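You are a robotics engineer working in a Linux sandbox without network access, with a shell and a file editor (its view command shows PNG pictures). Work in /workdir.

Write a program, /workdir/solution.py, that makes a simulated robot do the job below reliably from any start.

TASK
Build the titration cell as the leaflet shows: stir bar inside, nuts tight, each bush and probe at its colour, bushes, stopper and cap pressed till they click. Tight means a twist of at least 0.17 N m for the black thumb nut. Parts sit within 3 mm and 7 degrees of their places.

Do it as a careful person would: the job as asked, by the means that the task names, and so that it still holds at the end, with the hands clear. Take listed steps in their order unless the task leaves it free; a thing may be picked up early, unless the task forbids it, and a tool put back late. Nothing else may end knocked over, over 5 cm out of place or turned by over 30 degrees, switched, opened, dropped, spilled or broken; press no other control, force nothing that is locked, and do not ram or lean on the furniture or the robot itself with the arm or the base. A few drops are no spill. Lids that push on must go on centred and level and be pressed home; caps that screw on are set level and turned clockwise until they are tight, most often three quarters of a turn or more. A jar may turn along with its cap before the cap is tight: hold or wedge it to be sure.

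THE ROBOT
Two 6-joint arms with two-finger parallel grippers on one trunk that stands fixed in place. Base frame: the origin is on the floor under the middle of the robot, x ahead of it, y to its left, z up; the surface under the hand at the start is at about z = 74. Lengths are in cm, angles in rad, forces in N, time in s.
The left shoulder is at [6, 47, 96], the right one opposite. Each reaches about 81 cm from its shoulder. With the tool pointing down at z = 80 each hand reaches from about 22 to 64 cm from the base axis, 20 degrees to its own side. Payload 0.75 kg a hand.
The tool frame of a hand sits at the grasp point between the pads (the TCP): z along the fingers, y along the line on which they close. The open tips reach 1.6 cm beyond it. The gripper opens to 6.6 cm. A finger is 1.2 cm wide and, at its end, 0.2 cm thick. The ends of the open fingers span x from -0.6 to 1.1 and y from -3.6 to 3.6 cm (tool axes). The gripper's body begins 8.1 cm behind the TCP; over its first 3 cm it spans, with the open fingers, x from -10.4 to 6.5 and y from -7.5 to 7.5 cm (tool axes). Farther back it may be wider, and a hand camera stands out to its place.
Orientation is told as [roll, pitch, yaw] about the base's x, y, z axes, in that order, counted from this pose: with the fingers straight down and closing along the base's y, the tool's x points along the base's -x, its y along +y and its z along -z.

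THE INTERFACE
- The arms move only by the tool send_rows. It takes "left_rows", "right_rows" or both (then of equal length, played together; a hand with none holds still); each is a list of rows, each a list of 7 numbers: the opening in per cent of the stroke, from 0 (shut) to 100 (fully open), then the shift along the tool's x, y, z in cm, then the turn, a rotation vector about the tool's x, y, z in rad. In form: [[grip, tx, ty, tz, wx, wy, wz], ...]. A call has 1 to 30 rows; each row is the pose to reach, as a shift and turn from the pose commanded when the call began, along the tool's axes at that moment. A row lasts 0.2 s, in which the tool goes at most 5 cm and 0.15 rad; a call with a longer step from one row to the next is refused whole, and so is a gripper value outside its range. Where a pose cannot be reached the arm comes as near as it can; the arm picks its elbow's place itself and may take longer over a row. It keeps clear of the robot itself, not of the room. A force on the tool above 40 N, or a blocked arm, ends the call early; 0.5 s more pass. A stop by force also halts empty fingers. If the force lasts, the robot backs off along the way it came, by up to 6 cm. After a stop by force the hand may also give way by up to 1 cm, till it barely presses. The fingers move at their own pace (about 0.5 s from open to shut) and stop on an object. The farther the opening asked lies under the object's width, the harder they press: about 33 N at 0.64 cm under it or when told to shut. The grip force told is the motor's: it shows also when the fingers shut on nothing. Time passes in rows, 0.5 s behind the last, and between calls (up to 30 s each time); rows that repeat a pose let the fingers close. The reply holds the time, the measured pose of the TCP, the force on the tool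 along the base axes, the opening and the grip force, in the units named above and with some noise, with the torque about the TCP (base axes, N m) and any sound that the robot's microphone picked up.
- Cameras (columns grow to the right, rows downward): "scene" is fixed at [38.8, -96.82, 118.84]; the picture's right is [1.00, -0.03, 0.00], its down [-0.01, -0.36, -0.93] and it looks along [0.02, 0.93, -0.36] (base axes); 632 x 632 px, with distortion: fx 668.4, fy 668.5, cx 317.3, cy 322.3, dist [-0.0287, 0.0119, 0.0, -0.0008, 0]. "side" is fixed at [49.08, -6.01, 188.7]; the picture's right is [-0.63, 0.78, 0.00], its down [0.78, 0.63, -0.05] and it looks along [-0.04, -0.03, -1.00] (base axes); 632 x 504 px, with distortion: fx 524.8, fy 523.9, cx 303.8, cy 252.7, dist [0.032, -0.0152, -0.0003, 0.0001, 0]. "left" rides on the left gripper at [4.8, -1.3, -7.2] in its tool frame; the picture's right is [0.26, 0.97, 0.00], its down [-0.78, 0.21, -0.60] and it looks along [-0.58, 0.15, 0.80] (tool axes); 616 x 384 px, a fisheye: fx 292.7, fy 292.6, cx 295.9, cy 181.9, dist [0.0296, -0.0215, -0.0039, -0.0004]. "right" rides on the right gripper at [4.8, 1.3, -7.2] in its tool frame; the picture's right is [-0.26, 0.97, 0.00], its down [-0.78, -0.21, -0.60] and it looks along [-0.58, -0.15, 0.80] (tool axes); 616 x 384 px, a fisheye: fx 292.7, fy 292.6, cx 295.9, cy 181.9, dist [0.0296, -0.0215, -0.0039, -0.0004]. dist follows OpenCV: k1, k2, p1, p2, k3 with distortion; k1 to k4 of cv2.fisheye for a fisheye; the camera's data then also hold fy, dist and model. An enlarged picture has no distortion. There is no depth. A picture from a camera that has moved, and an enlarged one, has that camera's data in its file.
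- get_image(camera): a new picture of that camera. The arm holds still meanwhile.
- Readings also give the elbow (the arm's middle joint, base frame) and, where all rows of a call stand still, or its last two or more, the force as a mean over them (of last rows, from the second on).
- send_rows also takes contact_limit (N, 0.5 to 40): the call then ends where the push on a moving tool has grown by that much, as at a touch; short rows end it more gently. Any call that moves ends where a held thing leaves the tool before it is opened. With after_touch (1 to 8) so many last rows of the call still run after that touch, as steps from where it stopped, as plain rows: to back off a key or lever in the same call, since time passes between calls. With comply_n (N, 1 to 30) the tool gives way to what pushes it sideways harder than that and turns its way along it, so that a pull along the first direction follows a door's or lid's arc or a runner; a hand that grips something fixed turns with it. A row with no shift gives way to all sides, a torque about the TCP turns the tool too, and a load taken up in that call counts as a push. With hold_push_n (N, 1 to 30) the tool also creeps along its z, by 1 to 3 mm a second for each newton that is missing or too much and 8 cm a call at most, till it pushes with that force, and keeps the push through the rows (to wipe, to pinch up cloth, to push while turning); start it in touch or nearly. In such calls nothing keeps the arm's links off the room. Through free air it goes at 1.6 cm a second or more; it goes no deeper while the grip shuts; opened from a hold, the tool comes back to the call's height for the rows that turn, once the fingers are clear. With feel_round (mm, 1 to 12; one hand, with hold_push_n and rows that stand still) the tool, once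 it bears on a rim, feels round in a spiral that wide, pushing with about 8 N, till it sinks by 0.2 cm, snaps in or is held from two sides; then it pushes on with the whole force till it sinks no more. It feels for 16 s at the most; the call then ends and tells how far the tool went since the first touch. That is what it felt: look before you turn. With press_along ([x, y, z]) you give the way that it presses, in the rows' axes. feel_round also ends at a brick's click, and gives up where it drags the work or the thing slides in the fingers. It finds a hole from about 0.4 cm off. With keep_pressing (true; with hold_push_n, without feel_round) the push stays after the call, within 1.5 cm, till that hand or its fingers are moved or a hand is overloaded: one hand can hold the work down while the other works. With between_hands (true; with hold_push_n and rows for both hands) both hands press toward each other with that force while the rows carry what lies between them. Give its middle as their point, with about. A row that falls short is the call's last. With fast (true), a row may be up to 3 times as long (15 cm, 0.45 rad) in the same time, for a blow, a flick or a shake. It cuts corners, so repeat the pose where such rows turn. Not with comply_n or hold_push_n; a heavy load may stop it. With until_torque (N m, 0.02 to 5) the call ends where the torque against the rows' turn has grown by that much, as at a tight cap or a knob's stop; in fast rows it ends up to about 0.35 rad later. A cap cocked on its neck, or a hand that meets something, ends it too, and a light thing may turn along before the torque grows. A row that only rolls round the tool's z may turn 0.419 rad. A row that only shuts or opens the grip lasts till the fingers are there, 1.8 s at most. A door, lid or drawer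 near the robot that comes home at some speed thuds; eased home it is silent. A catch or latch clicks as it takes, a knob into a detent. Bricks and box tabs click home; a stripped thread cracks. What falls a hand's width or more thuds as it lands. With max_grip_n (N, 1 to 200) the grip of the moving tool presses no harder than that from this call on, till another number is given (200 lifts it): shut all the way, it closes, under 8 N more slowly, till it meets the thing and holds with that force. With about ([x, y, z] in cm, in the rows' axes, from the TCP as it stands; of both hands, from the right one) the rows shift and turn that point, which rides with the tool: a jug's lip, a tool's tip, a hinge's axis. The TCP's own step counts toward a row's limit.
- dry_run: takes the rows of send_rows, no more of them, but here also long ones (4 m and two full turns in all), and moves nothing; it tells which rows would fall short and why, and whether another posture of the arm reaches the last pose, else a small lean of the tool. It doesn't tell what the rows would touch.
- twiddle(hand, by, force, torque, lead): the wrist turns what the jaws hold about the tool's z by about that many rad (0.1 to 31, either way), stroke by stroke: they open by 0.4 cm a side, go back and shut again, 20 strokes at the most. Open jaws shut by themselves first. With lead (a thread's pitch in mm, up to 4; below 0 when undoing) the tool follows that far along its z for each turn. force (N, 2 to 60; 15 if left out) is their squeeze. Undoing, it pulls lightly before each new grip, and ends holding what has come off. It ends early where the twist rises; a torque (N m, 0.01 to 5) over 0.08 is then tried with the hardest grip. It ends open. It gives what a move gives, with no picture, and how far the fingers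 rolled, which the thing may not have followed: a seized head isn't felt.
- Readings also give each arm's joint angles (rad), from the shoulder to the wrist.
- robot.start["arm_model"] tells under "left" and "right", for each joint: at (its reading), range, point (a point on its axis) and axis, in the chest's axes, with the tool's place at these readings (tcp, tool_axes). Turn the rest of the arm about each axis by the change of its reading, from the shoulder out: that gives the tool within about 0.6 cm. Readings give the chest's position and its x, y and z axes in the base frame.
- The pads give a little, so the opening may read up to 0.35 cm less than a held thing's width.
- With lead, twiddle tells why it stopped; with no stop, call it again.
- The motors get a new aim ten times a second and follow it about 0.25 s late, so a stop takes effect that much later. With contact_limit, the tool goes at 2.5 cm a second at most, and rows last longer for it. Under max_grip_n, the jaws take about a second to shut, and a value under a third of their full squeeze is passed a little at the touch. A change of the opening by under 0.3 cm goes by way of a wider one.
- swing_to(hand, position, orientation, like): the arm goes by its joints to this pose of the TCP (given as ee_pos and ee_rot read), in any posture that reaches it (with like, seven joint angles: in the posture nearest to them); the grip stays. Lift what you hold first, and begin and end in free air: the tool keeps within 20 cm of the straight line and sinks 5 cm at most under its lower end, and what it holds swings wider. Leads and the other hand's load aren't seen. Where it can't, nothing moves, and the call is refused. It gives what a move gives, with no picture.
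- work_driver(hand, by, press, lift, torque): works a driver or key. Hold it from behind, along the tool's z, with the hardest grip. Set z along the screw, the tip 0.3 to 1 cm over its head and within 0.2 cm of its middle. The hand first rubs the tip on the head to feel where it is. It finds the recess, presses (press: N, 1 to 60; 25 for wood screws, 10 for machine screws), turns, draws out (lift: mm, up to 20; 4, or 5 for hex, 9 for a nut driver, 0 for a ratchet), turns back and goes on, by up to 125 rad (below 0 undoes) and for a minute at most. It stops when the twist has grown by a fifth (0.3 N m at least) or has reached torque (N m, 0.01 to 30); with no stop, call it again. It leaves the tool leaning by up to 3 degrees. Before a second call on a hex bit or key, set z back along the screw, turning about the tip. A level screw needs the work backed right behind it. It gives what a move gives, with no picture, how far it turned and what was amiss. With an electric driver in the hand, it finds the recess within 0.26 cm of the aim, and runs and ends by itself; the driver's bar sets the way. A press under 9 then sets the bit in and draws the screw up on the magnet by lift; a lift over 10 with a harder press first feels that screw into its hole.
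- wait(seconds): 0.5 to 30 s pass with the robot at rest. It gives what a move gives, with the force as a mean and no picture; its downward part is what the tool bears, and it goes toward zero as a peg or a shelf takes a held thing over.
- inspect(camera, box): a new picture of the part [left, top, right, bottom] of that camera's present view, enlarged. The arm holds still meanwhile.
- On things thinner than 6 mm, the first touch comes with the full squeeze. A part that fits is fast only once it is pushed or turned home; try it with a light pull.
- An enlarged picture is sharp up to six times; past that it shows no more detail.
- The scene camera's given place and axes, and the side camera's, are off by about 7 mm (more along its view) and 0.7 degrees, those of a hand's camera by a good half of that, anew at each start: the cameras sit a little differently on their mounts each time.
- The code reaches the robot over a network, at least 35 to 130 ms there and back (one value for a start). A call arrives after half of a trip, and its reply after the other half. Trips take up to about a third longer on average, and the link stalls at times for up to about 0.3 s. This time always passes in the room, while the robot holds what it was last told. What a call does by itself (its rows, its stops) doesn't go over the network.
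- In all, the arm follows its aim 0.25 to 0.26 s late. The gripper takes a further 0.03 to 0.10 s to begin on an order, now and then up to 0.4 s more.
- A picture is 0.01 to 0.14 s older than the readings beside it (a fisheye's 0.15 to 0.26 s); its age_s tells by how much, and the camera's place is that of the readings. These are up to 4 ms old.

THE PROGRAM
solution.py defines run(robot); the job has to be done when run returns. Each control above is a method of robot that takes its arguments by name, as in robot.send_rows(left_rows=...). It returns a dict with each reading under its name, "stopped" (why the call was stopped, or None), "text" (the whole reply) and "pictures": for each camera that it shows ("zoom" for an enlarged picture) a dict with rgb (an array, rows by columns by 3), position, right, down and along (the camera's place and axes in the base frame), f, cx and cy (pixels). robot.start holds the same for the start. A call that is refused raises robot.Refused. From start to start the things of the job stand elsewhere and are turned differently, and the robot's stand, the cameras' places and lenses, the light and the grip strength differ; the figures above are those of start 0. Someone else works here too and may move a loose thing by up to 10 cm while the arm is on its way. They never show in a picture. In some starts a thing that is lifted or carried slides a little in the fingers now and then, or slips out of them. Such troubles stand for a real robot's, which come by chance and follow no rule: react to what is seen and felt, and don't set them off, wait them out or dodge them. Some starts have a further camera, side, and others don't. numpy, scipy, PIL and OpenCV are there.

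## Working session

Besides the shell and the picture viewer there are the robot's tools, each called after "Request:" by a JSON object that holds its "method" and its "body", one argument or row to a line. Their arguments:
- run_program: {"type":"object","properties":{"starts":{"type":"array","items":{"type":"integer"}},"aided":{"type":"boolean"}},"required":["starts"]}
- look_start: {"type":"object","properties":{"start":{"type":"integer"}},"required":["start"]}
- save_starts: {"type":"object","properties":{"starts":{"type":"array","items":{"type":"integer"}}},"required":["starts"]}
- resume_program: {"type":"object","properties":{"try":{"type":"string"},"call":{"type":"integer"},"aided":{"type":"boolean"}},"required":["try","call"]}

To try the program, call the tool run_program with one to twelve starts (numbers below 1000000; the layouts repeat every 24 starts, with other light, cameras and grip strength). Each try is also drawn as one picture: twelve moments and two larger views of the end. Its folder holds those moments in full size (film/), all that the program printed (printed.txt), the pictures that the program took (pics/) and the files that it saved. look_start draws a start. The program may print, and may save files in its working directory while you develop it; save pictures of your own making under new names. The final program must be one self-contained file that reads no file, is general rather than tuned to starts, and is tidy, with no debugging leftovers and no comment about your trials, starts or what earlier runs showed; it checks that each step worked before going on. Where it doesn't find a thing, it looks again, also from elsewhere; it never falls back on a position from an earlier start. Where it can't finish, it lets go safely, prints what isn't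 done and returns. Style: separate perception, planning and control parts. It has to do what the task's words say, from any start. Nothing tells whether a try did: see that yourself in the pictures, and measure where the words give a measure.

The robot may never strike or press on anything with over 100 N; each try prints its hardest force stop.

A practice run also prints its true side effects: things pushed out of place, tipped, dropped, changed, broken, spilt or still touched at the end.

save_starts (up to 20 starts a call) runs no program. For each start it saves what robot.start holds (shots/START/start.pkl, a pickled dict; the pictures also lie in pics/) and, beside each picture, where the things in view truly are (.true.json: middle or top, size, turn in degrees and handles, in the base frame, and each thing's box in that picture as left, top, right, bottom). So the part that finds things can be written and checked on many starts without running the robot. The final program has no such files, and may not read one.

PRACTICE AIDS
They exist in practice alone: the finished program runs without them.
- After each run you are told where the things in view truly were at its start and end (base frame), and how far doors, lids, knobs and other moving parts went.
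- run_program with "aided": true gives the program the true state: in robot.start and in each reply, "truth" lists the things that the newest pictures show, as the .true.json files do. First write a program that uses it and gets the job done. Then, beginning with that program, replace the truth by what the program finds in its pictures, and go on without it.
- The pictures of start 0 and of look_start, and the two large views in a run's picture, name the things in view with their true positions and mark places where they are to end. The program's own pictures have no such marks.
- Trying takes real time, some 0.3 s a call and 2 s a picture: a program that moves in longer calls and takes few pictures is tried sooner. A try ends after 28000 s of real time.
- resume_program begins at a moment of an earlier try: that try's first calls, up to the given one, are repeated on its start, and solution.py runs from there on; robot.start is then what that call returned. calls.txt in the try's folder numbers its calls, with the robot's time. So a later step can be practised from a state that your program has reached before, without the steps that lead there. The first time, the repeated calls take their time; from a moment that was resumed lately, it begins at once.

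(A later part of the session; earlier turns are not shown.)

```bash
cd /workdir; cat src/e_perception*
```

```text
# ======================================================================================
# Perception: calibrating the arms, finding the things and gauging what is held
# ======================================================================================

GAUGED, SEEN, SURE, DOUBTLESS = 0.5, 0.55, 0.8, 0.9     # shares of a thing's edges that must show
CELL_SEEN = 0.35
LIKELY, COLOUR_WEIGHT = 0.67, 0.3       # such a share together with the merit of the colour
MAP_PITCH = 0.4
SHIFTS, TILTS = np.eye(6)[:3], np.eye(6)[2:5]
SLIDES = np.eye(6)[[0, 2, 4]]           # how a part can move between the pads, in tool axes
SWIVELS = [0.0, 0.1, -0.1, 0.2, -0.2, 0.35, -0.35]
LID_PLAY = spread((0.1, 0.1, 0.01), (0.002, 0.002, 0.01))


class World:
    """The things on the table; a pose of None means that a thing has not been found."""

    def __init__(self):
        self.cell = Body("cell", CELL)
        self.steps = parts_list(self.cell)
        self.parts = [part for step in self.steps for part in step]
        self.fixtures = []
        self.ground = None      # a solid over that part of the table which is known to be there

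    @property
    def bodies(self):
        return [body for body in (self.cell, *self.parts, *self.fixtures) if body.pose is not None]

    def covers(self, part):
        """What may hide a part at its seat; what reaches through the lid is too faint to go by."""
        vessel = [Body("vessel", VESSEL, self.cell.pose)] * (part.host is not self.cell)
        return [body for body in self.bodies if body is not part] + vessel

    @property
    def shelves(self):
        """The level faces over the table on which a part may come to lie: middle and half size."""
        cell = self.cell.pose
        return [(cell(UP * VESSEL_FLOOR), (VESSEL_RADIUS,) * 2), (cell(UP * PLATE_TOP), (6.5, 9.5)),
                *((part.pose(UP * LID_TOP), (9.0, 9.0)) for part in self.parts if part.kind is LID and part.pose),
                *((body.pose.p * [1, 1, 0] + UP * body.top, (body.shape.hull.radius,) * 2) for body in self.fixtures)]


class Calibration:
    """Learns how the joints and hand cameras truly sit, from pictures of the fingers and cell."""

    OFFSET_SPREAD = np.array([0.015, 0.015, 0.015, 0.04, 0.04, 0.04])
    JOINT_NOISE = np.array([0.002, 0.002, 0.003, 0.006, 0.006, 0.006])
    MOUNT_SPREAD = spread(0.45, 0.006)
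    CELL_FREEDOM = [0, 1, 5]

    def __init__(self, arms, cell):
        self.arms, self.cell = arms, cell
        self.samples = {}
        self.mounts = {arm: (arm.mount, np.diag(self.MOUNT_SPREAD) ** 2) for arm in arms}

    def fit_mount(self, arm, views):
        """Fits the open fingers to the median of the pictures, in which the background fades."""
        view = views[0].at(arm.told_mount)
        view.rgb = np.percentile([v.rgb for v in views], 60, axis=0).astype(np.uint8)
        view.blurs, view.rig, view.others = {}, [], []
        fingers = Body("fingers", finger_shape(STROKE), Pose())
        camera = Unknown(view, self.MOUNT_SPREAD)
        shifts = grid(*[span(1.2, 0.12)] * 3, [0], [0], [0])
        view.pose = view.pose.nudged(-best_move([view], [fingers], [], shifts, ORIGIN, 0.12)[0])
        fit([view], [fingers], [], [camera], 0.2)
        if support([view], [fingers], []) > SEEN:
            arm.mount = view.pose
            self.mounts[arm] = view.pose, 4 * camera.covariance

    def add(self, view, angle):
        """Locates a camera, which may be turned by an angle, by the cell in its picture."""
        located = placed(view).at(view.pose)
        if not in_sight(located, [self.cell], [], 120):
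            return
        aim_camera(located, [self.cell], [], angle)
        camera = Unknown(located, spread(2.0, 0.06))
        for reach in (1.0, 0.4):
            fit([located], [self.cell], [], [camera], reach)
        if support([located], [self.cell], [], 100) > SEEN:
            self.samples[view] = self.cell.pose.inverse() @ located.pose, 4 * camera.covariance
            self.solve()

    def solve(self):
        count = 12 * len(self.arms) + len(self.CELL_FREEDOM)
        for _ in range(4):
            blocks = [self.sample_rows(view, count) for view in self.samples]
            blocks += [self.prior_rows(arm, count) for arm in self.arms]
            blocks.append((0.1 * np.eye(count)[-3:], np.zeros(3)))
            step = np.linalg.lstsq(*(np.concatenate(column) for column in zip(*blocks)), rcond=None)[0]
            for arm, change in zip(self.arms, step[:-3].reshape(-1, 12)):
                arm.offsets, arm.mount = arm.offsets + change[:6], arm.mount.nudged(change[6:])
            self.cell.pose = self.cell.pose.nudged(np.eye(6)[:, self.CELL_FREEDOM] @ step[-3:])

    def sample_rows(self, view, count):
        arm, (relative, covariance) = view.arm, self.samples[view]
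        q = view.reading + arm.offsets
        expected, measured = arm.camera_at(view.reading), self.cell.pose @ relative
        jacobian = arm.linkage.jacobian(q, expected.p)
        rows, first = np.zeros((6, count)), 12 * self.arms.index(arm)
        rows[:, first:first + 12] = np.c_[jacobian, np.kron(np.eye(2), arm.linkage.tool(q).R)]
        rows[:, -3:] = -lever(measured.p - self.cell.pose.p)[:, self.CELL_FREEDOM]
        root = whitener(covariance + (jacobian * self.JOINT_NOISE ** 2) @ jacobian.T)
        miss = root @ expected.twist_to(measured)
        root = root / np.sqrt(1 + miss @ miss / 25)
        return root @ rows, root @ expected.twist_to(measured)

    def prior_rows(self, arm, count):
        mount, covariance = self.mounts[arm]
        root = np.diag(np.r_[1 / self.OFFSET_SPREAD, np.zeros(6)])
        root[6:, 6:] = whitener(covariance)
        rows = np.eye(count)[12 * self.arms.index(arm):][:12]
        return root @ rows, root @ np.r_[-arm.offsets, arm.mount.twist_to(mount)]

    def learn(self, arm, views):
        self.fit_mount(arm, views)
        for view in views * 2:
            if view not in self.samples:
                self.add(view, 0.04 if self.count(arm) > 1 else 0.13)

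    def count(self, arm):
        return sum(view.arm is arm for view in self.samples)


def placed(view):
    """Puts a hand camera's view, and the fingers in it, where the calibration now has them."""
    view.pose = view.arm.camera_at(view.reading)
    view.rig = [fingers.at(view.arm.mount.inverse()) for fingers in view.rig]
    return view


def whitener(covariance):
    return np.linalg.inv(np.linalg.cholesky(covariance))


class ColourMap:
    """A level sheet at a height over a face: at each point, the share of the views that see a colour."""

    def __init__(self, views, covers, middle, half, height):
        self.axes, self.floor = [middle[k] + span(half[k], MAP_PITCH) for k in (0, 1)], middle[2]
        size = [len(axis) for axis in self.axes]
        points = at_height(grid(*self.axes), self.floor + height)
        seen, votes = np.zeros(len(points)), {}
        for view in views:
            weight = np.minimum(view.scale(points), 12.0) ** 2 * view.shows(points, covers)
            columns, rows = view.project(points[weight > 0]).round().astype(int).T
            seen += weight
            for colour, mask in view.masks.items():
                votes.setdefault(colour, np.zeros(len(points)))[weight > 0] += \
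                    weight[weight > 0] * mask[rows, columns]
        self.shares = {colour: (vote / (seen + 15.0)).reshape(size) for colour, vote in votes.items()}

    def patches(self, colour, footprint, yaws, most):
        """Where, and how turned, patches of a colour with this outline lie: (merit, place, yaw)."""
        half = int(np.abs(footprint).max() * 1.42 / MAP_PITCH) + 4
        cells = grid(*[np.arange(-half, half + 1) * MAP_PITCH] * 2)
        planes = ConvexHull(footprint).equations
        merits = []
        for yaw in yaws:
            outside = (cells @ rot_z(yaw)[:2, :2] @ planes[:, :2].T + planes[:, 2]).max(1)
            inner, ring = outside < 0.05, np.abs(outside - 1.0) < 0.6
            kernel = (inner / inner.sum() - ring / ring.sum()).reshape(2 * half + 1, -1)
            merits.append(cv2.filter2D(self.shares[colour], -1, kernel))
        merit, turn = np.max(merits, 0), np.argmax(merits, 0)
        peaks = np.argwhere((merit >= cv2.dilate(merit, np.ones((9, 9)))) & (merit > 0.08))
        found = [(merit[i, j], np.array([self.axes[0][i], self.axes[1][j], self.floor]), yaws[turn[i, j]])
                 for i, j in peaks]
        return sorted(found, key=lambda patch: -patch[0])[:most]


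class Sight:
    """Takes pictures and keeps the world up to date with them."""

    def __init__(self, link, arms, world):
        self.link, self.arms, self.world = link, arms, world
        self.calibration = Calibration(arms, world.cell)
        self.lenses = {arm: View(link.start["pictures"][arm.side]) for arm in arms}

    def take_scene(self):
        return View(self.link("get_image", camera="scene")["pictures"]["scene"])

    def take(self, arm):
        return self.hand_view(arm, self.link("get_image", camera=arm.side)["pictures"][arm.side])

    def zoom(self, arm, point, radius):
        """An enlarged picture of what lies within a radius of a point."""
        lens = self.lenses[arm].at(arm.camera)
        half = np.clip(radius * lens.scale(point), 32, lens.size[1] / 2 - 1)
        middle = np.clip(lens.project(point), half, lens.size - 1 - half)
        box = [int(round(edge)) for edge in (*(middle - half), *(middle + half))]
        return self.hand_view(arm, self.link("inspect", camera=arm.side, box=box)["pictures"]["zoom"])

    def hand_view(self, arm, picture):
        view = View(picture)
        view.arm, view.reading, view.pose = arm, arm.reading, arm.camera
        view.rig = [arm.bodies()[0].at(arm.mount.inverse())]
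        view.others = arm.other.bodies()
        return view

    def find_cell(self, view, tilt):
        """Locates the cell in a view that may be off by tilt; False if it does not show."""
        def guess(seen, pose, half):
            shifts = grid(span(half, 0.5), span(half, 0.5), [0], [0], [0], span(0.3, 0.15))
            twist, score = best_move([seen], [cell.at(pose)], [], shifts, pose.p, 0.5)
            return score, pose.nudged(twist)

        def refine(pose, farther):
            line = cell.at(pose).middle - view.pose.p
            shift = unit(line * [1, 1, 0]) * farther
            seen = view.at(view.pose.turned(rot_between(line, line + shift), view.pose.p))
            body = cell.at(guess(seen, pose.shifted(shift), 1.5)[1])
            unknowns = [Unknown(body, spread((9.0, 9.0, 1e-3), (1e-4, 1e-4, 0.2))),
                        Unknown(seen, spread(0.7, tilt), prior=view.pose)]
            for reach in (1.0, 0.4):
                fit([seen], [body], [], unknowns, reach)
            return support([seen], [body], [], 150), body.pose

        cell = self.world.cell
        guesses = [guess(view, Pose([x, y, TABLE]), 4.0)
                   for x, y in grid(np.arange(34, 75, 8), np.arange(-28, 29, 8))]
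        guesses.sort(key=lambda scored: -scored[0])
        share, pose = max((refine(pose, farther) for _, pose in guesses[:5] for farther in (-5, 0, 5)),
                          key=lambda scored: scored[0])
        debug("say", "cell", round(share, 2), pose.p)
        cell.pose = pose if share > CELL_SEEN else None
        return share > CELL_SEEN

    def match(self, body, guesses, views, turn, covers):
        """Fits a body on the table from the best of some poses; gives its support and pose."""
        middle = body.at(guesses[0])
        top = middle.middle * [1, 1, 0] + UP * (middle.top - 0.5)
        covers = [cover for cover in covers if cover.name != body.name]
        views = sorted(views, key=lambda view: -view.scale(top))
        views = list(itertools.islice((v for v in views if v.shows(top[None], covers)[0]), 4))
        if not views:
            return 0.0, guesses[0]
        twists = grid(span(1.2, 0.2), span(1.2, 0.2), [0], [0], [0], {-turn, 0.0, turn})
        trials = []
        for guess in guesses:
            twist, score = best_move(views, [body.at(guess)], covers, twists, top, 0.2)
            trials.append((score, guess.turned(rot_exp(twist[3:]), top).shifted(twist[:3])))
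        body = body.at(max(trials, key=lambda trial: trial[0])[1])
        views = [view.at(view.pose) for view in views]
        unknowns = [Unknown(body, spread((1.0, 1.0, 1e-3), (1e-4, 1e-4, 2 * turn + 1e-4)))]
        fit(views, [body], covers, unknowns + [Unknown(v, spread(0.1, 1e-4)) for v in views], 0.3)
        return support(views, [body], covers, 30), body.pose

    def candidates(self, part, rest, sheet):
        """What may be a part in one of its ways to rest: (merit, poses, slack in yaw, covers)."""
        kind = part.kind
        resting = kind.rests[rest].shifted(-kind.rests[rest](kind.mark) * [1, 1, 0])
        height = {"racked": RACK_TOP + 0.7, "upright": 1.0}.get(rest, 0.6)
        corners = resting(kind.shape.hull.corners)[:, :2]
        if kind is LID:
            yaws, headings, slack = np.arange(36) * np.pi / 18, [0.0, np.pi], kind.spin_slack
        elif kind is BAR:
            yaws, headings, slack = np.arange(12) * np.pi / 12, [0.0], 0.2
        else:
            corners, yaws = circle(kind.width / 2, 12), [0.0]
            headings, slack = [0.0], kind.spin_slack
            if rest == "lying":
                headings, slack = np.arange(8) * np.pi / 4, 0.26
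        return [(merit, [Pose(at, rot_z(yaw + heading)) @ resting for heading in headings], slack,
                 [Body("socket", SOCKET, Pose(at))] if rest == "racked" else [])
                for merit, at, yaw in sheet(height).patches(kind.colour, corners, yaws, 5)]

    def matches(self, part, rests, views, sheet):
        """Where a part may be, resting in one of some ways: (support, merit of its colour, pose)."""
        world, found = self.world, []
        for rest in rests:
            for merit, guesses, slack, covers in self.candidates(part, rest, sheet):
                mark = guesses[0](part.kind.mark)
                free = part.may_be_at(mark) and all(body.gaps(mark[None], 1.0)[0] > 0.0 for body in world.bodies)
                if free and all(share < SURE or merit > 0.7 * best for share, best, _ in found):
                    share, pose = self.match(part, guesses, views, slack, world.bodies + covers)
                    if share + COLOUR_WEIGHT * merit > LIKELY:
                        found.append((share, merit, pose))
        return found

    def sheets(self, views, middle, half):
        """Gives, for a height, the colour map over a level face."""
        return lru_cache(lambda height: ColourMap(views, self.world.bodies, middle, half, height))

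    def search(self, parts, views, middle, half):
        """Looks for parts as they were laid out on the table, within half of a middle."""
        sheet = self.sheets(views, middle, half)
        for part in parts:
            part.pose = likeliest(self.matches(part, list(part.kind.rests)[:1], views, sheet))

    def in_seat(self, part, views):
        """The pose of a part if it shows in its own place, else None."""
        if part.kind is BAR:
            return likeliest(self.matches(part, ["lying"], views, self.sheets(views, *self.world.shelves[0])))
        seated = [part.home.raised(height) for height in {0.0, part.kind.thread / 2, part.kind.thread}]
        share, pose = self.match(part, seated, views, 0.0, self.world.covers(part))
        if share > SURE and flat_distance(pose.p, part.home.p) < 0.6:
            return part.home.raised(part.height_of(pose))
        return None

    def retrieve(self, part, views, place):
        """Looks for a lost part in its seat, on the table round a place and on what stands there."""
        if part.last_seen is not None and part.host.pose and flat_distance(part.last_seen, part.home.p) < 4.0:
            part.pose = self.in_seat(part, views)
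            if part.pose:
                return
        found = self.matches(part, part.kind.rests, views, self.sheets(views, place, (16.0, 16.0)))
        rests = [rest for rest in part.kind.rests if rest != "racked"]
        for middle, half in self.world.shelves:
            if flat_distance(middle, place) < 16.0:
                found += self.matches(part, rests, views, self.sheets(views, middle, half))
        debug("say", "  matches", [(round(s, 2), round(m, 2), p(part.kind.mark).round(1)) for s, m, p in found])
        part.pose = likeliest(found, part.last_seen)

    def survey(self, views):
        """Finds the parts not yet found, and what else stands among them."""
        world = self.world
        middle, half = world.cell.pose.p + [-5.0, -3.0, 0.0], (21.0, 42.0)
        missing = [part for part in world.parts if part.pose is None]
        probes = [part for part in world.parts if "racked" in part.kind.rests]
        self.search([part for part in missing if part in probes], views, middle, half)
        racked = [probe.pose.p[:2] for probe in probes if probe.pose is not None]
        world.fixtures = [rack_around(racked)] if racked else []
        missing.sort(key=lambda part: -part.kind.shape.hull.radius)
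        self.search([part for part in missing if part not in probes], views, middle, half)
        block = Body("block", BLOCK)
        sheet = ColourMap(views, world.bodies, middle, half, 2.2)
        for _, at, yaw in sheet.patches("white", rectangle(2.0, 2.0), np.arange(6) * np.pi / 12, 3):
            share, block.pose = self.match(block, [Pose(at, rot_z(yaw))], views, 0.12, world.bodies)
            if share > SEEN:
                world.fixtures.append(block)
                break
        corners = np.vstack([body.pose(body.shape.hull.corners) for body in world.bodies])
        world.ground = slab(outline(corners[:, :2]), 0.0, 2 * TABLE)

    def spot(self, arm, part):
        """Locates a loose part from close by; False if it is no longer where it was."""
        view = self.zoom(arm, part.middle, part.shape.hull.radius + 2.0)
        covers = [body for body in self.world.bodies if body is not part]
        turn = 0.1 if part.pose.tilt > 0.5 else part.kind.spin_slack
        share, pose = self.match(part, [part.pose], [view], turn, covers)
        if share > SEEN:
            body, tilt = part.at(pose), 0.015 if "racked" in part.kind.rests else 1e-4
            fit([view], [body], covers, [Unknown(body, spread((0.5, 0.5, 0.02), (tilt, tilt, turn + 1e-4)))], 0.1)
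            part.pose = body.pose
        debug("spot", part.name, share, [view], [part], covers)
        return share > SEEN

    def landmarks(self, part):
        """The things by which the cameras are located when a part is brought to its seat."""
        cell = self.world.cell
        fitted = [other for other in self.world.parts if other.fitted and other.kind is not BAR]
        return [body for body in [cell] * (part.host is cell) + fitted if body is not part]

    def locate(self, view, landmarks, covers, slack):
        """Moves a view's pose to where the landmarks match; gives it as an unknown."""
        camera, found = Unknown(view, spread(0.2, 0.008)), []
        if not in_sight(view, landmarks, covers):
            return camera
        wide = slack * (0.35 + 0.025 * np.linalg.norm(landmarks[0].middle - view.pose.p))
        for sizes in ((), (0.2,), (wide, 0.2)):
            view.pose = camera.prior
            for size in sizes:
                shifts = grid(span(size, size / 9), span(size, size / 9), span(0.4, 0.4)) @ view.pose.R.T
                twist, _ = best_move([view], landmarks, covers, np.c_[shifts, 0 * shifts], ORIGIN, size / 9)
                view.pose = view.pose.nudged(-twist)
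            fit([view], landmarks, covers, [camera], 0.15)
            found.append((support([view], landmarks, covers), view.pose))
            if found[-1][0] > DOUBTLESS:
                break
        view.pose = max(found, key=lambda match: match[0])[1]
        return camera

    def look_at_seat(self, arm, part, pose):
        """Enlarged pictures of a part at a pose over its seat, from its own arm and the other."""
        corners = np.vstack([pose(part.shape.hull.corners), part.home(part.shape.hull.corners[:1])])
        middle = (corners.min(0) + corners.max(0)) / 2
        radius = max(4.5, np.linalg.norm(corners - middle, axis=1).max() + 1.5)
        return [self.zoom(eye, middle, radius) for eye in (arm, arm.other)]

    def gauge(self, arm, part, slack=1.0):
        """Measures where a part, held or not, and an arm are to the part's seat.

        slack widens the search. Returns False if the part or the seat fails to show.
        """
        held = arm.load is part
        body = part.at(arm.tool @ arm.hold if held else part.pose)
        own, _ = views = self.look_at_seat(arm, part, body.pose)
        debug("gauging", self, arm, part, views, slack)
        landmarks = self.landmarks(part)
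        covers = [*self.world.covers(part), body]
        cameras = [self.locate(view, landmarks, covers, slack) for view in views]
        if slack > 1.0 and in_sight(own, landmarks, covers) and support(views[1:], landmarks, covers) < GAUGED:
            views, cameras = views[:1], cameras[:1]
        if held:
            tool = own.pose @ arm.mount.inverse()
            body.pose = trace(views, part, covers, held_guesses(views, part, covers, tool, arm.hold, slack))
            unknown = Unknown(body, spread(9.0, 1.0))
            ties = [(cameras[0], unknown, own.pose.inverse() @ body.pose, spread(0.3, 0.06))]
        else:
            body.pose = trace(views, part, covers, free_guesses(views, part, covers, slack))
            unknown, ties = Unknown(body, spread(0.5, 0.05)), []
        afloat = [Unknown(lid, LID_PLAY) for lid in landmarks[1:] if lid.kind is LID]
        for reach in (0.3, 0.08):
            fit(views, [body, *landmarks], covers, [*cameras, unknown, *afloat], reach, ties)
        shares = [support(views, [body], covers), support(views, landmarks, covers),
                  *(support([v], landmarks, covers) for v in views if in_sight(v, landmarks, covers))]
        debug("gauge", part.name, shares, views, [body, *landmarks], covers)
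        if min(shares) < GAUGED:
            return slack == 1.0 and self.gauge(arm, part, 2.0)
        for view in views:
            view.arm.bias = view.pose @ view.arm.camera_at(view.reading).inverse()
        part.pose = body.pose
        if held:
            arm.hold = arm.tool.inverse() @ body.pose
        return True


def likeliest(matches, near=None):
    """The pose of the best of some matches, those near a point coming first; None for none."""
    def likelihood(match):
        share, merit, pose = match
        return share + COLOUR_WEIGHT * merit - (0.0 if near is None else 0.015 * flat_distance(pose.p, near))

    return max(matches, key=likelihood)[2] if matches else None


def trace(views, part, covers, guesses):
    """The pose in which a part's edges match best, near one of some guesses."""
    found = []
    for guess in guesses:
        body = part.at(guess)
        for ways, size in ((SHIFTS, 0.25), (TILTS, 0.5), (SHIFTS, 0.15)):
            sweep(views, body, covers, ways, size, body.pose(part.kind.mark))
        fit(views, [body], covers, [Unknown(body, spread(0.3, 0.06))], 0.2)
        found.append((support(views, [body], covers), body.pose))
        if found[-1][0] > DOUBTLESS:
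            break
    return max(found, key=lambda match: match[0])[1]


def free_guesses(views, part, covers, slack):
    """Rough poses of a part that has been let go of."""
    body = part.at(part.pose)
    yield body.pose
    sweep(views, body, covers, SHIFTS, 0.9 * slack, body.middle)
    yield body.pose


def held_guesses(views, part, covers, tool, hold, slack):
    """Rough poses of a part that may have slid and swivelled between the pads."""
    for swivel in SWIVELS:
        body = part.at(tool @ hold.turned(rot_y(swivel), PAD))
        for _ in range(2):
            sweep(views, body, covers, SLIDES @ np.kron(np.eye(2), tool.R.T), 0.9 * slack, tool(PAD))
        yield body.pose


def rack_around(places):
    middle, size, degrees = cv2.minAreaRect(np.array(places, np.float32))
    shape = Shape(solids=[slab(rectangle(size[0] / 2 + 2.0, size[1] / 2 + 2.0), 0.0, RACK_TOP)])
    return Body("rack", shape, Pose([*middle, TABLE], rot_z(np.radians(degrees))))
```

```bash
cd /workdir; cat src/d_vision* src/b_things*
```

```text
# ======================================================================================
# Perception: pictures, and fitting shapes to their edges
# ======================================================================================

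FISHEYE_RIM = 1.05
FAINTEST_STEP, CLEAR_STEP = 3.0, 16.0
# For each colour: the middle and half width of its hues in degrees, and its least saturation.
HUE_RANGES = {"red": (-1, 11, 0.42), "orange": (24, 13, 0.3), "yellow": (51, 13, 0.4),
              "green": (135, 25, 0.25), "blue": (222, 14, 0.42), "purple": (293, 25, 0.18)}


def lens_forward(model, dist, rays):
    """Rays in a camera's axes to distorted coordinates at unit focal length."""
    if model == "fisheye":
        across = np.hypot(rays[..., 0], rays[..., 1]) + 1e-12
        angle = np.minimum(np.arctan2(across, rays[..., 2]), 1.35)
        bent = angle * np.polyval([*dist[::-1], 1.0], angle ** 2)
        return rays[..., :2] * (bent / across)[..., None]
    xy = rays[..., :2] / np.maximum(rays[..., 2:], 1e-3)
    if dist is None:
        return xy
    k1, k2, p1, p2, k3 = dist
    x, y = xy[..., 0], xy[..., 1]
    r2 = np.minimum(x * x + y * y, 2.0)
    gain = 1 + r2 * (k1 + r2 * (k2 + r2 * k3))
    return np.stack([x * gain + 2 * p1 * x * y + p2 * (r2 + 2 * x * x),
                     y * gain + p1 * (r2 + 2 * y * y) + 2 * p2 * x * y], -1)


class View:
    """A picture with its lens. told is the camera's pose by the robot, pose the best known.

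    rig lists the bodies that ride with the camera, in its frame, and others the other arm's.
    """

    def __init__(self, picture):
        axes = np.array([picture[k] for k in ("right", "down", "along")], float).T
        self.told = Pose(picture["position"], Rotation.from_matrix(axes).as_matrix())
        self.pose = self.told
        self.focal = np.array([picture["f"], picture.get("fy", picture["f"])], float)
        self.centre = np.array([picture["cx"], picture["cy"]], float)
        self.model = picture.get("model")
        self.dist = None if picture.get("dist") is None else np.array(picture["dist"], float)
        self.rgb = np.asarray(picture["rgb"], np.uint8)
        self.size = np.array(self.rgb.shape[1::-1])
        self.blurs, self.rig, self.others = {}, [], []

    def at(self, pose):
        view = copy.copy(self)
        view.pose = pose
        return view

    def blurred(self, sigma):
        if sigma not in self.blurs:
            self.blurs[sigma] = cv2.GaussianBlur(self.rgb, (0, 0), sigma)
        return self.blurs[sigma]

    @cached_property
    def masks(self):
        """For each colour, the pixels that have it."""
        value, low = self.rgb.max(-1), self.rgb.min(-1)
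        plain = (low > 50) & (value < 245) & (low > 0.78 * value)
        grey = np.median(self.rgb[plain], axis=0) if plain.any() else np.full(3, 128.0)
        balanced = (self.blurred(0.6) / grey).astype(np.float32)
        hue, saturation, value = cv2.split(cv2.cvtColor(balanced, cv2.COLOR_RGB2HSV))
        masks = {colour: (np.abs((hue - middle + 180) % 360 - 180) < half)
                 & (saturation > least) & (value > 0.2)
                 for colour, (middle, half, least) in HUE_RANGES.items()}
        coarse = np.clip(np.where(value < 0.6, 1.0, value)[::4, ::4] * 100, 0, 255)
        around = cv2.resize(cv2.medianBlur(coarse.astype(np.uint8), 31), tuple(self.size)) / 100
        masks["black"] = (value < 0.72 * around) & (saturation < 0.3)
        masks["white"] = (value > 1.1 * around) & (saturation < 0.15)
        return masks

    def project(self, points):
        rays = (np.asarray(points) - self.pose.p) @ self.pose.R
        return lens_forward(self.model, self.dist, rays) * self.focal + self.centre

    def rays(self, pixels):
        """Directions, in base axes, along which these pixels look."""
        bent = (np.asarray(pixels, float) - self.centre) / self.focal
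        ideal = bent.copy()
        for _ in range(12):
            if self.model == "fisheye":
                angle = np.linalg.norm(ideal, axis=-1, keepdims=True) + 1e-12
                rays = np.concatenate([ideal * np.sin(angle) / angle, np.cos(angle)], -1)
            else:
                rays = np.concatenate([ideal, np.ones_like(ideal[..., :1])], -1)
            ideal = ideal + bent - lens_forward(self.model, self.dist, rays)
        return unit(rays) @ self.pose.R.T

    def on_level(self, pixels, z):
        rays = self.rays(pixels)
        return self.pose.p + rays * (z - self.pose.p[2]) / np.minimum(rays[..., 2:], -1e-3)

    def contains(self, pixels, margin=3.0):
        inside = ((pixels > margin) & (pixels < self.size - 1 - margin)).all(-1)
        if self.model == "fisheye":
            inside &= np.linalg.norm((pixels - self.centre) / self.focal, axis=-1) < FISHEYE_RIM
        return inside

    def shows(self, points, covers):
        """Which of the points are in the picture and behind none of the covers."""
        shown = self.contains(self.project(points))
        for cover in [*(b.at(self.pose @ b.pose) for b in self.rig), *self.others, *covers]:
            if shown.any():
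                shown[shown] = ~cover.hides(self.pose.p, points[shown], cover.shape.halo)
        return shown

    def scale(self, points):
        """Pixels per cm at these points."""
        return self.focal[0] / np.linalg.norm(np.asarray(points) - self.pose.p, axis=-1)

    def slopes(self, points):
        """Pixels, and how they change as the points move: n x 2 and n x 2 x 3."""
        pixels = self.project(points)
        moved = self.project(points[:, None] + 1e-4 * np.eye(3))
        return pixels, (moved - pixels[:, None]).transpose(0, 2, 1) / 1e-4

    def sample(self, pixels, sigma=0.6):
        flat = np.asarray(pixels, np.float32).reshape(-1, pixels.shape[-2], 2)
        colours = cv2.remap(self.blurred(sigma), flat, None, cv2.INTER_LINEAR,
                            borderMode=cv2.BORDER_REPLICATE)
        return colours.reshape(*pixels.shape[:-1], 3).astype(np.float32)


class Edges:
    """The edges that a body should show in a view, and where the picture has them."""

    def __init__(self, view, body, covers, most=500):
        self.view, self.body = view, body
        point, tangent, first, second, look, crease = body.shape.edges.transpose(1, 0, 2)
        toward = unit(body.pose.inverse()(view.pose.p) - point)
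        facing = (first * toward).sum(1), (second * toward).sum(1)
        is_outline = (facing[0] > 0) != (facing[1] > 0)
        is_crease = (facing[0] > 0.08) & (facing[1] > 0.08)
        contrast = np.where(is_outline[:, None], look, crease * is_crease[:, None])
        outward = np.where(is_outline[:, None], first + second, second - first)
        keep = np.flatnonzero(np.abs(contrast).sum(1) > 0)
        keep = keep[~body.hides(view.pose.p, body.pose(point[keep]), -0.03)]
        keep = keep[view.shows(body.pose(point[keep]), [c for c in covers if c.name != body.name])]
        keep = keep[::len(keep) // most + 1]
        self.index, self.local, self.contrast = keep, point[keep], contrast[keep]
        self.pixels, slopes = view.slopes(body.pose(self.local))
        along = unit(np.einsum("nij,nj->ni", slopes, tangent[keep] @ body.pose.R.T))
        across = along[:, ::-1] * [1, -1]
        side = np.einsum("ni,nij,nj->n", across, slopes, outward[keep] @ body.pose.R.T)
        self.along, self.across = along, across * np.sign(side)[:, None]
        self.found = self.pixels.copy()
        self.weight, self.offset = np.zeros((2, len(keep)))

    def __len__(self):
        return len(self.local)

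    def steps(self, colour_steps):
        """How strongly colour steps (outside to inside) agree with the expected contrast."""
        contrast = self.contrast.reshape(len(self), *[1] * (colour_steps.ndim - 2), 3)
        either = np.linalg.norm(colour_steps, axis=-1) * 0.5
        return np.where(contrast[..., 0] == EITHER[0], either, (colour_steps * contrast).sum(-1))

    def search(self, reach):
        """Looks for each edge up to reach pixels to either side of where it should be."""
        if not len(self):
            return self
        pitch = 0.5 if reach < 6 else 1.0
        half = int(reach / pitch) + 3
        offsets = np.arange(-half, half + 1) * pitch
        line = self.pixels[:, None] + self.across[:, None] * offsets[:, None]
        sigma = 0.6 if reach < 6 else 1.0
        colours = sum(self.view.sample(line + s * self.along[:, None], sigma)
                      for s in (-1.2, 0.0, 1.2)) / 3
        span = round(1 / pitch)
        strength = self.steps(colours[:, :-2 * span] - colours[:, 2 * span:])
        offsets = offsets[span:-span]
        inner = strength[:, 1:-1]
        peak = (inner >= strength[:, :-2]) & (inner > strength[:, 2:]) & (inner > FAINTEST_STEP)
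        merit = peak * np.sqrt(np.clip(inner, 0, 90)) * np.exp(-(offsets[1:-1] / reach) ** 2)
        rows, best = np.arange(len(self)), merit.argmax(1)
        a, b, c = (strength[rows, best + k] for k in range(3))
        fraction = np.clip(0.5 * (a - c) / np.minimum(a - 2 * b + c, -1e-6), -0.5, 0.5)
        self.offset = offsets[best + 1] + fraction * pitch
        self.found = self.pixels + self.across * self.offset[:, None]
        self.weight = (merit[rows, best] > 0) * np.clip(b / CLEAR_STEP, 0.0, 1.0)
        return self

    def hits(self):
        """Which of the edges the picture shows just where they should be."""
        tolerance = 0.9 + 0.035 * self.view.scale(self.body.middle)
        self.search(tolerance + 1.0)
        return (self.weight > 0) & (np.abs(self.offset) < tolerance)

    def score(self, pixels, sigma):
        """How well the edges match at other pixels (n x trials x 2), for each trial."""
        def step(direction):
            reach = direction[:, None] * 1.3 * sigma
            return self.steps(self.view.sample(pixels - reach, sigma)
                              - self.view.sample(pixels + reach, sigma))

        across, along = step(self.across), np.abs(step(self.along))
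        match = (across - along * (across > 0)) / (np.abs(across) + along + 0.3 * CLEAR_STEP)
        return (match * self.view.contains(pixels)).sum(0)


class Unknown:
    """The pose of a view or body, to be estimated under a Gaussian prior along the base axes."""

    def __init__(self, holder, deviations, prior=None):
        self.holder, self.prior = holder, prior or holder.pose
        self.root = np.diag(1 / np.array(deviations, float))
        self.covariance = np.diag(deviations) ** 2

    @property
    def pose(self):
        return self.holder.pose


def spread(shift, turn):
    return [*np.broadcast_to(shift, 3), *np.broadcast_to(turn, 3)]


def fit(views, bodies, covers, unknowns, reach, ties=()):
    """Moves the unknowns till the bodies' edges lie on those in the pictures.

    covers are the things that may hide them; reach is the first search range in cm.
    A tie (a, b, expected, deviations) holds unknown b near a pose expected in the frame of a.
    """
    count = 6 * len(unknowns)
    for stage in (1.0, 0.5, 0.2, 0.0, 0.0):
        found = []
        for view, body in itertools.product(views, bodies):
            edges = Edges(view, body, covers)
            if len(edges):
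                scale = np.median(view.scale(body.pose(edges.local)))
                pixels = float(np.clip(stage * reach * scale, 2.0 + 0.02 * scale, 40.0))
                found.append((edges.search(pixels), pixels, 0.7 + 0.008 * scale))
        for _ in range(3):
            normal, pull = np.zeros((count, count)), np.zeros(count)

            def add(rows, misses):
                normal[:] += rows.T @ rows
                pull[:] += rows.T @ misses

            for k, unknown in enumerate(unknowns):
                rows = np.zeros((6, count))
                rows[:, 6 * k:6 * k + 6] = unknown.root
                add(rows, unknown.root @ unknown.pose.twist_to(unknown.prior))
            for tie in ties:
                add(*tie_rows(tie, unknowns))
            for edges, pixels, noise in found:
                add(*edge_rows(edges, unknowns, max(0.5 * noise, 0.2 * pixels), noise))
            step = np.linalg.solve(normal, pull)
            for k, unknown in enumerate(unknowns):
                unknown.holder.pose = unknown.pose.nudged(step[6 * k:6 * k + 6])
    covariance = np.linalg.inv(normal)
    for k, unknown in enumerate(unknowns):
        unknown.covariance = covariance[6 * k:6 * k + 6, 6 * k:6 * k + 6]


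def edge_rows(edges, unknowns, softness, noise):
    points = edges.body.pose(edges.local)
    pixels, slopes = edges.view.slopes(points)
    miss = ((edges.found - pixels) * edges.across).sum(1)
    gradient = np.einsum("ni,nij->nj", edges.across, slopes)
    rows = np.zeros((len(edges), 6 * len(unknowns)))
    for k, unknown in enumerate(unknowns):
        sign = (unknown.holder is edges.body) - (unknown.holder is edges.view)
        if sign:
            rows[:, 6 * k:6 * k + 6] = sign * np.c_[gradient,
                                                    np.cross(points - unknown.pose.p, gradient)]
    root = np.sqrt(edges.weight / (1 + (miss / softness) ** 2)) / max(noise, 2 * softness)
    return rows * root[:, None], miss * root


def tie_rows(tie, unknowns):
    a, b, expected, deviations = tie
    root = np.diag(1 / np.array(deviations, float))
    rows = np.zeros((6, 6 * len(unknowns)))
    i, j = 6 * unknowns.index(a), 6 * unknowns.index(b)
    rows[:, i:i + 6], rows[:, j:j + 6] = -root @ lever(b.pose.p - a.pose.p), root
    return rows, root @ b.pose.twist_to(a.pose @ expected)


def support(views, bodies, covers, least=12):
    """The share of the expected edges that the pictures show; 0 if too few are in view."""
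    hits = np.concatenate([Edges(view, body, covers).hits()
                           for view, body in itertools.product(views, bodies)])
    return float(hits.mean()) if len(hits) >= least else 0.0


def in_sight(view, bodies, covers, least=40):
    """Whether a view should show enough of some bodies' edges to be located by them."""
    return sum(len(Edges(view, body, covers)) for body in bodies) >= least


def best_move(views, bodies, covers, twists, about, grain):
    """Of many small moves of the bodies, the one after which their edges match best.

    The twists turn about a point and lie about grain cm apart at the bodies.
    Returns that twist and the mean score of the edges.
    """
    turns = Rotation.from_rotvec(twists[:, 3:]).as_matrix()
    total, count = np.zeros(len(twists)), 0
    for view, body in itertools.product(views, bodies):
        edges = Edges(view, body, covers, 120)
        if len(edges):
            sigma = float(np.clip(round(grain * view.scale(body.middle) / 1.5), 1, 6))
            moved = np.einsum("tij,nj->nti", turns, body.pose(edges.local) - about)
            total += edges.score(view.project(moved + about + twists[:, :3]), sigma)
            count += len(edges)
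    merit = total * (1 - 0.1 * (twists ** 2).sum(1) / ((twists ** 2).sum(1).max() + 1e-9))
    best = int(np.argmax(merit))
    return twists[best], total[best] / max(count, 40)


def sweep(views, body, covers, ways, size, about):
    """Moves a body along three twists, its far end by up to size, to where its edges match best."""
    reach = np.linalg.norm(body.pose(body.shape.hull.corners) - about, axis=1).max()
    twists = grid(*[span(size, size / 5)] * 3) @ ways * spread(1.0, 1 / max(reach, 2.5))
    twist, _ = best_move(views, [body], covers, twists, about, size / 5)
    body.pose = body.pose.turned(rot_exp(twist[3:]), about).shifted(twist[:3])


def aim_camera(view, bodies, covers, angle):
    """Turns a view's pose, by up to an angle, to where the bodies' edges match best."""
    distance = np.linalg.norm(bodies[0].middle - view.pose.p)
    for size in (angle, angle / 4):
        turns = grid(span(size, size / 8), span(size, size / 8), span(size, size / 4)) @ view.pose.R.T
        twist, _ = best_move([view], bodies, covers, np.c_[0 * turns, turns], view.pose.p,
                             distance * size / 8)
        view.pose = view.pose.nudged(-twist)
# ======================================================================================
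# The things of the job, and the gripper
# ======================================================================================

TABLE = 74.0

LIGHT = np.full(3, 1 / 3)
DARK = -LIGHT
EITHER = np.full(3, 9.0)
SLATE = np.array([-0.7, -1.3, 2.0])
HUE = {"red": np.array([1.0, -0.5, -0.5]), "green": np.array([-0.8, 1.0, -0.2]),
       "blue": np.array([-0.8, -0.2, 1.0]), "yellow": np.array([0.5, 0.5, -1.0]),
       "orange": np.array([1.0, 0.0, -1.0]), "purple": np.array([1.0, -2.0, 1.0])}

# The cell and its lid: x runs to the rear, y to the left; the origin lies under the middle.
STUDS = np.array([[1.4, 7.8], [1.4, -7.8]])
PORTS = {colour: 3.3 * rot_z(k * 2 * np.pi / 5)[:2, 0]
         for k, colour in enumerate(["blue", "orange", "green", "red", "yellow"])}
PLATE_TOP, VESSEL_FLOOR, POST_TOP, STUD_TOP = 3.4, 3.85, 10.0, 12.15
VESSEL_RADIUS = 4.63
LID_TOP, BOSS_TOP = 1.0, 3.0
SPIGOT, BUSH_TOP, STEM = 1.0, 2.2, 1.4
RACK_TOP = 6.8
THREAD_PITCH = 0.1


def rod(radius, z0, z1, chamfer=0.0):
    return [(radius, z0), (radius, z1 - chamfer)] + [(radius - chamfer, z1)] * (chamfer > 0)


def cell_shape():
    shape = Shape(0.4)
    shape.prism(rectangle(6.52, 9.53), PLATE_TOP - 0.4, PLATE_TOP, SLATE, rims=(ORIGIN, None))
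    shape.prism(rectangle(6.15, 9.12), 0.0, PLATE_TOP - 0.4, ORIGIN, rims=(DARK, None))
    shape.lathe([(5.6, PLATE_TOP), (5.6, PLATE_TOP + 1.02)], DARK, solid=False)
    shape.solids.append(slab(circle(5.6, 32), PLATE_TOP, VESSEL_FLOOR))
    shape.rim(5.0, POST_TOP + 0.03, (0, 1), (1, 0), LIGHT, LIGHT)
    shape.paint(VESSEL_RADIUS, POST_TOP + 0.03, DARK)
    inner, outer = circle(VESSEL_RADIUS, 16), circle(5.1, 16)
    shape.glass = [slab(np.vstack([inner[[k - 1, k]], outer[[k - 1, k]]]), PLATE_TOP, POST_TOP)
                   for k in range(16)]
    shape.spacing = 0.25
    for at in STUDS:
        shape.lathe([(0.635, PLATE_TOP), (0.635, POST_TOP)], EITHER, at, top=LIGHT)
        shape.lathe(rod(0.29, POST_TOP, STUD_TOP + 0.05, 0.1), EITHER, at, ends=(False, True))
    return shape.finished()


def lid_shape():
    shape = Shape(0.3)
    rim = outline(np.vstack([circle(5.4, 72), *(circle(1.3, 24, at) for at in STUDS)]))
    shape.prism(rim, 0.0, LID_TOP, LIGHT, top=LIGHT)
    shape.spacing = 0.2
    for colour, at in PORTS.items():
        shape.paint(1.32, LID_TOP, HUE[colour], at)
        shape.paint(1.02, LID_TOP, -HUE[colour], at)
    shape.lathe([(0.9, LID_TOP), (0.9, BOSS_TOP)], EITHER, top=LIGHT, ends=(False, True))
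    return shape.finished()


def stack(*sections):
    """A turned part; each section is a profile with its contrast."""
    shape = Shape(0.15)
    for k, (profile, look) in enumerate(sections):
        below = sections[k - 1][0][-1][0] if k else 0.0
        above = sections[k + 1][0][0][0] if k + 1 < len(sections) else 0.0
        shape.lathe(profile, look, top=LIGHT, ends=(below < profile[0][0], above < profile[-1][0]))
    return shape.finished()


def laid(shape):
    """How a turned part lies on its side: on the face of its hull under its middle."""
    corners = shape.hull.corners
    side = np.c_[np.hypot(corners[:, 0], corners[:, 1]), corners[:, 2]]
    planes = ConvexHull(np.vstack([side, side * [-1, 1]])).equations
    planes = planes[planes[:, 0] > 0.9]
    pieces = shape.solids + shape.glass
    weight = np.average([piece.middle[2] for piece in pieces],
                        weights=[ConvexHull(piece.corners).volume for piece in pieces])
    out, along, offset = planes[np.argmax(planes[:, 1] * weight + planes[:, 2])]
    return Pose([0, 0, -offset], rot_y(np.pi / 2 + np.arctan2(along, out)))


@dataclass(eq=False)
class Kind:
    """A sort of part. Its origin is the middle of the end that goes in first; z is its axis."""
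    shape: Shape
    colour: str
    band: tuple                 # the stretch of its axis within which the fingertips hold it
    width: float                # its width there
    entry: float = 0.0          # its way from the first touch to its seat
    sides: int = 0              # how many turns about its axis look alike; 0 for a round part
    clicks: bool = False
    thread: float = 0.0         # the last stretch of that way, which has to be screwed down
    stands: bool = True         # whether it can stand on the table
    rests: dict = field(default_factory=dict)

    def __post_init__(self):
        self.length = self.shape.hull.corners[:, 2].max()
        self.mark = UP * np.mean(self.band)
        self.spin_slack = {0: 0.0, 1: 0.09, 6: 0.35}[self.sides]    # how far a look may err in spin
        if self.stands:
            self.rests["upright"] = Pose()
        if self.sides != 1:
            self.rests["lying"] = laid(self.shape)
        if self.stands and self.sides != 1:
            self.rests["overturned"] = Pose(UP * self.length, rot_y(np.pi))


def bush_kind(colour):
    shape = stack((rod(0.77, 0, SPIGOT), HUE[colour]), (rod(0.99, SPIGOT, BUSH_TOP), HUE[colour]))
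    return Kind(shape, colour, (SPIGOT + 0.55, BUSH_TOP), 1.98, SPIGOT, clicks=True)


def tipped(radius, length):
    return [(radius - 0.08, 0.0), (radius, 0.12), (radius, length)]


def probe_kind(colour, shaft, shaft_radius, radius, body, pin, pin_radius, sides=0, core=None):
    """A probe; core is the profile of what shows inside a shaft of glass."""
    top = shaft + body
    shape = Shape(0.15).lathe(tipped(shaft_radius, shaft), EITHER, ends=(True, False), solid=not core)
    if core:
        shape.lathe(core, EITHER).glass.append(slab(circle(shaft_radius, 16), 0.0, shaft))
    if sides:
        shape.prism(circle(radius, sides), shaft, top - 0.1, HUE[colour])
    else:
        shape.lathe(rod(radius, shaft, top, 0.1), HUE[colour])
    shape.lathe(rod(pin_radius, top, top + pin, 0.07), EITHER, ends=(False, True)).finished()
    return Kind(shape, colour, (shaft + 0.6, top - 0.1), 2 * radius, shaft, sides, stands=False,
                rests={"racked": Pose(UP * (RACK_TOP - shaft))})


def tube_kind(shaft=3.2):
    shape = stack((tipped(0.45, shaft), EITHER), (rod(0.8, shaft, shaft + 0.8), HUE["orange"]))
    shape.lathe(rod(0.66, shaft + 1.0, shaft + 3.5), HUE["orange"], ends=(False, True))
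    shape.lathe(rod(0.8, shaft + 3.5, shaft + 4.2), EITHER, ends=(False, True), solid=False)
    shape.glass.append(slab(circle(0.8, 16), shaft + 0.8, shaft + 4.2))
    return Kind(shape.finished(), "orange", (shaft + 0.6, shaft + 4.0), 1.6, shaft, stands=False,
                rests={"racked": Pose(UP * (RACK_TOP - shaft))})


CELL = cell_shape()
BLOCK = Shape(0.2).prism(rectangle(2.0, 2.0, rounding=0.3), 0.0, 2.2, EITHER, top=EITHER)
BLOCK.paint(0.5, 2.2, DARK).finished()
VESSEL = Shape(solids=[slab(circle(5.0, 16), PLATE_TOP, POST_TOP)])
SOCKET = Shape(solids=[slab(circle(2.5, 8), 0.0, RACK_TOP)])
LID = Kind(lid_shape(), "white", (LID_TOP + 0.5, BOSS_TOP), 1.8, STUD_TOP - POST_TOP, sides=1)
BAR = Kind(Shape(0.15).lathe([(0.34, 0), (0.48, 0.2), (0.48, 3.2), (0.34, 3.4)], LIGHT).finished(),
           "white", (0.3, 3.1), 0.9, stands=False)
NUT = Kind(stack((rod(0.72, 0, 0.4), DARK), (rod(1.24, 0.4, 1.5), DARK)).paint(0.34, 1.5, DARK),
           "black", (0.5, 1.5), 2.5, STUD_TOP - POST_TOP - LID_TOP, thread=0.62)
STOPPER = Kind(stack((rod(0.51, 0, STEM), EITHER), (rod(0.79, STEM, 3.0, 0.13), HUE["purple"])),
               "purple", (STEM + 0.55, 2.9), 1.6, STEM, clicks=True)
CAP = Kind(stack((rod(1.1, 0, 1.3, 0.09), HUE["orange"])), "orange", (0.45, 1.3), 2.2, 0.8, clicks=True)
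BUSHES = {colour: bush_kind(colour) for colour in PORTS}
PROBES = {"blue": probe_kind("blue", 6.2, 0.5, 0.75, 3.4, 0.8, 0.45, core=rod(0.15, 0.4, 6.2)),
          "yellow": probe_kind("yellow", 6.2, 0.25, 0.7, 2.4, 1.0, 0.3),
          "green": probe_kind("green", 6.2, 0.4, 0.7, 2.4, 1.0, 0.3, core=rod(0.35, 0.1, 1.25)),
          "red": probe_kind("red", 5.8, 0.3, 0.7, 2.4, 1.0, 0.3, sides=6),
          "orange": tube_kind()}


class Part(Body):
    """A loose part, and the seat on another body where it belongs."""

    def __init__(self, name, kind, host, seat):
        super().__init__(name, kind.shape)
        self.kind, self.host, self.seat = kind, host, Pose(seat)
        self.fitted, self.last_seen = False, None
        self.leg = None         # the leg of its way that was last begun
        self.misses = 0         # how often it would not go into its seat
        self.tried = []         # the tool poses in which it could not be taken
        self.mirages = []       # the places where it seemed to be, but was not on a closer look

    def lose(self, near):
        self.pose, self.last_seen, self.fitted = None, near, False

    def doubt(self):
        self.mirages.append(self.middle)
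        self.lose(self.middle)

    def may_be_at(self, point):
        return sum(flat_distance(point, mirage) < 2.0 for mirage in self.mirages) < 3

    @property
    def home(self):
        return self.host.pose @ self.seat

    def home_for(self, pose):
        """Of the poses in which it sits right, the one nearest to a pose."""
        home, sides = self.home, self.kind.sides
        spin = (home.inverse() @ pose.turned(rot_between(pose.axis, home.axis), pose.p)).yaw
        return home.spun(spin - wrap(spin * sides) / sides if sides else spin)

    def height_of(self, pose):
        """How far over its seat it is at a pose."""
        return self.home.inverse()(pose.p)[2]

    @property
    def is_started(self):
        """Whether it stands in the mouth of its seat, or deeper."""
        local = self.home.inverse() @ self.pose
        if self.kind is BAR:
            middle = local(BAR.mark)
            return np.hypot(*middle[:2]) < VESSEL_RADIUS and middle[2] < 1.0
        mouth = local(UP * (self.kind.entry - local.p[2]))
        return (local.p[2] < self.kind.entry - 0.1 and local.tilt < 0.2
                and np.hypot(*mouth[:2]) < 0.3)

    @property
    def is_down(self):
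        """Whether it sits as deep in its seat as pushing takes it."""
        corners = self.shape.hull.corners
        rise = (self.home.inverse() @ self.pose)(corners)[:, 2] - corners[:, 2]
        return self.is_started and rise.max() < self.kind.thread + (0.35 if self.kind is LID else 0.18)


def parts_list(cell):
    """The parts, grouped by the leaflet's steps and in their order."""
    bar = Part("stir bar", BAR, cell, UP * VESSEL_FLOOR)
    lid = Part("lid", LID, cell, UP * POST_TOP)
    nuts = [Part(f"{side} thumb nut", NUT, cell, [*at, POST_TOP + LID_TOP])
            for side, at in zip(("left", "right"), STUDS)]
    bushes = {colour: Part(f"{colour} bush", kind, lid, [*PORTS[colour], LID_TOP - SPIGOT])
              for colour, kind in BUSHES.items()}
    stopper = Part("stopper", STOPPER, lid, UP * (BOSS_TOP - STEM))
    probes = {colour: Part(f"{colour} probe", kind, bushes[colour], UP * (BUSH_TOP - kind.entry))
              for colour, kind in PROBES.items()}
    cap = Part("cap", CAP, probes["orange"], UP * (PROBES["orange"].length - CAP.entry))
    return [[bar], [lid], nuts, list(bushes.values()), [stopper], list(probes.values()), [cap]]


# The gripper, in tool axes.
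STROKE = 6.6
FINGERTIP = np.array([0.38, 0.0, 1.63])
PAD = np.array([FINGERTIP[0], 0.0, 0.75])
FINGER_TIP = np.array([[0.87, 0.22], [-0.11, 0.22], [-0.11, 0.0], [0.87, 0.0]])
FINGER_BASE = np.array([[1.8, 2.5], [-1.67, 2.5], [-1.67, 0.38], [1.8, 0.38]])
FINGER_BASE_Z = -3.3
PALM = Shape(solids=[slab(rectangle(3.4, 7.5), -11.1, -8.1),
                     slab(rectangle(1.8, 2.5, (4.8, 0)), -10.0, -7.0),
                     slab(rectangle(2.7, 2.3, (-7.7, 0)), -12.5, -8.1),
                     slab(rectangle(4.5, 3.3, (-2.0, 0)), -15.0, -10.0),
                     slab(circle(3.6, 8), -22.5, -11.0)], halo=0.5)
BENCH = Body("bench", Shape(solids=[slab(rectangle(3.0, 60.0, (15.5, 0)), 80.0, 83.6),
                                    *(slab(circle(7.5, 8, (6, y)), 83.0, 99.0) for y in (-47, 47))]),
             Pose())
FOREARM = Shape(solids=[slab(circle(3.4, 8), -2.0, 31.0)], halo=0.5)


@lru_cache(maxsize=None)
def finger_shape(width):
    """Both fingers, open by width."""
    shape = Shape(0.12, halo=0.1)
    for side in (1, -1):
        base, tip = (((corners + [0, width / 2]) * [1, side])[::side]
                     for corners in (FINGER_BASE, FINGER_TIP))
        shape.loft(at_height(base, FINGER_BASE_Z), at_height(tip, FINGERTIP[2]), DARK,
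                   rims=(ORIGIN, None))
        shape.solids.append(Solid([(sign * x, side * (y + width / 2), z) for sign in (-1, 1)
                                   for x, y1, z in ((1.9, 2.5, FINGER_BASE_Z), (2.9, 3.0, -4.6),
                                                    (2.9, 3.0, -5.6), (2.2, 3.0, -8.1))
                                   for y in (0.3, y1)]))
    shape.edges = shape.edges[shape.edges[:, 0, 2] > -1.8]
    return shape.finished()
```

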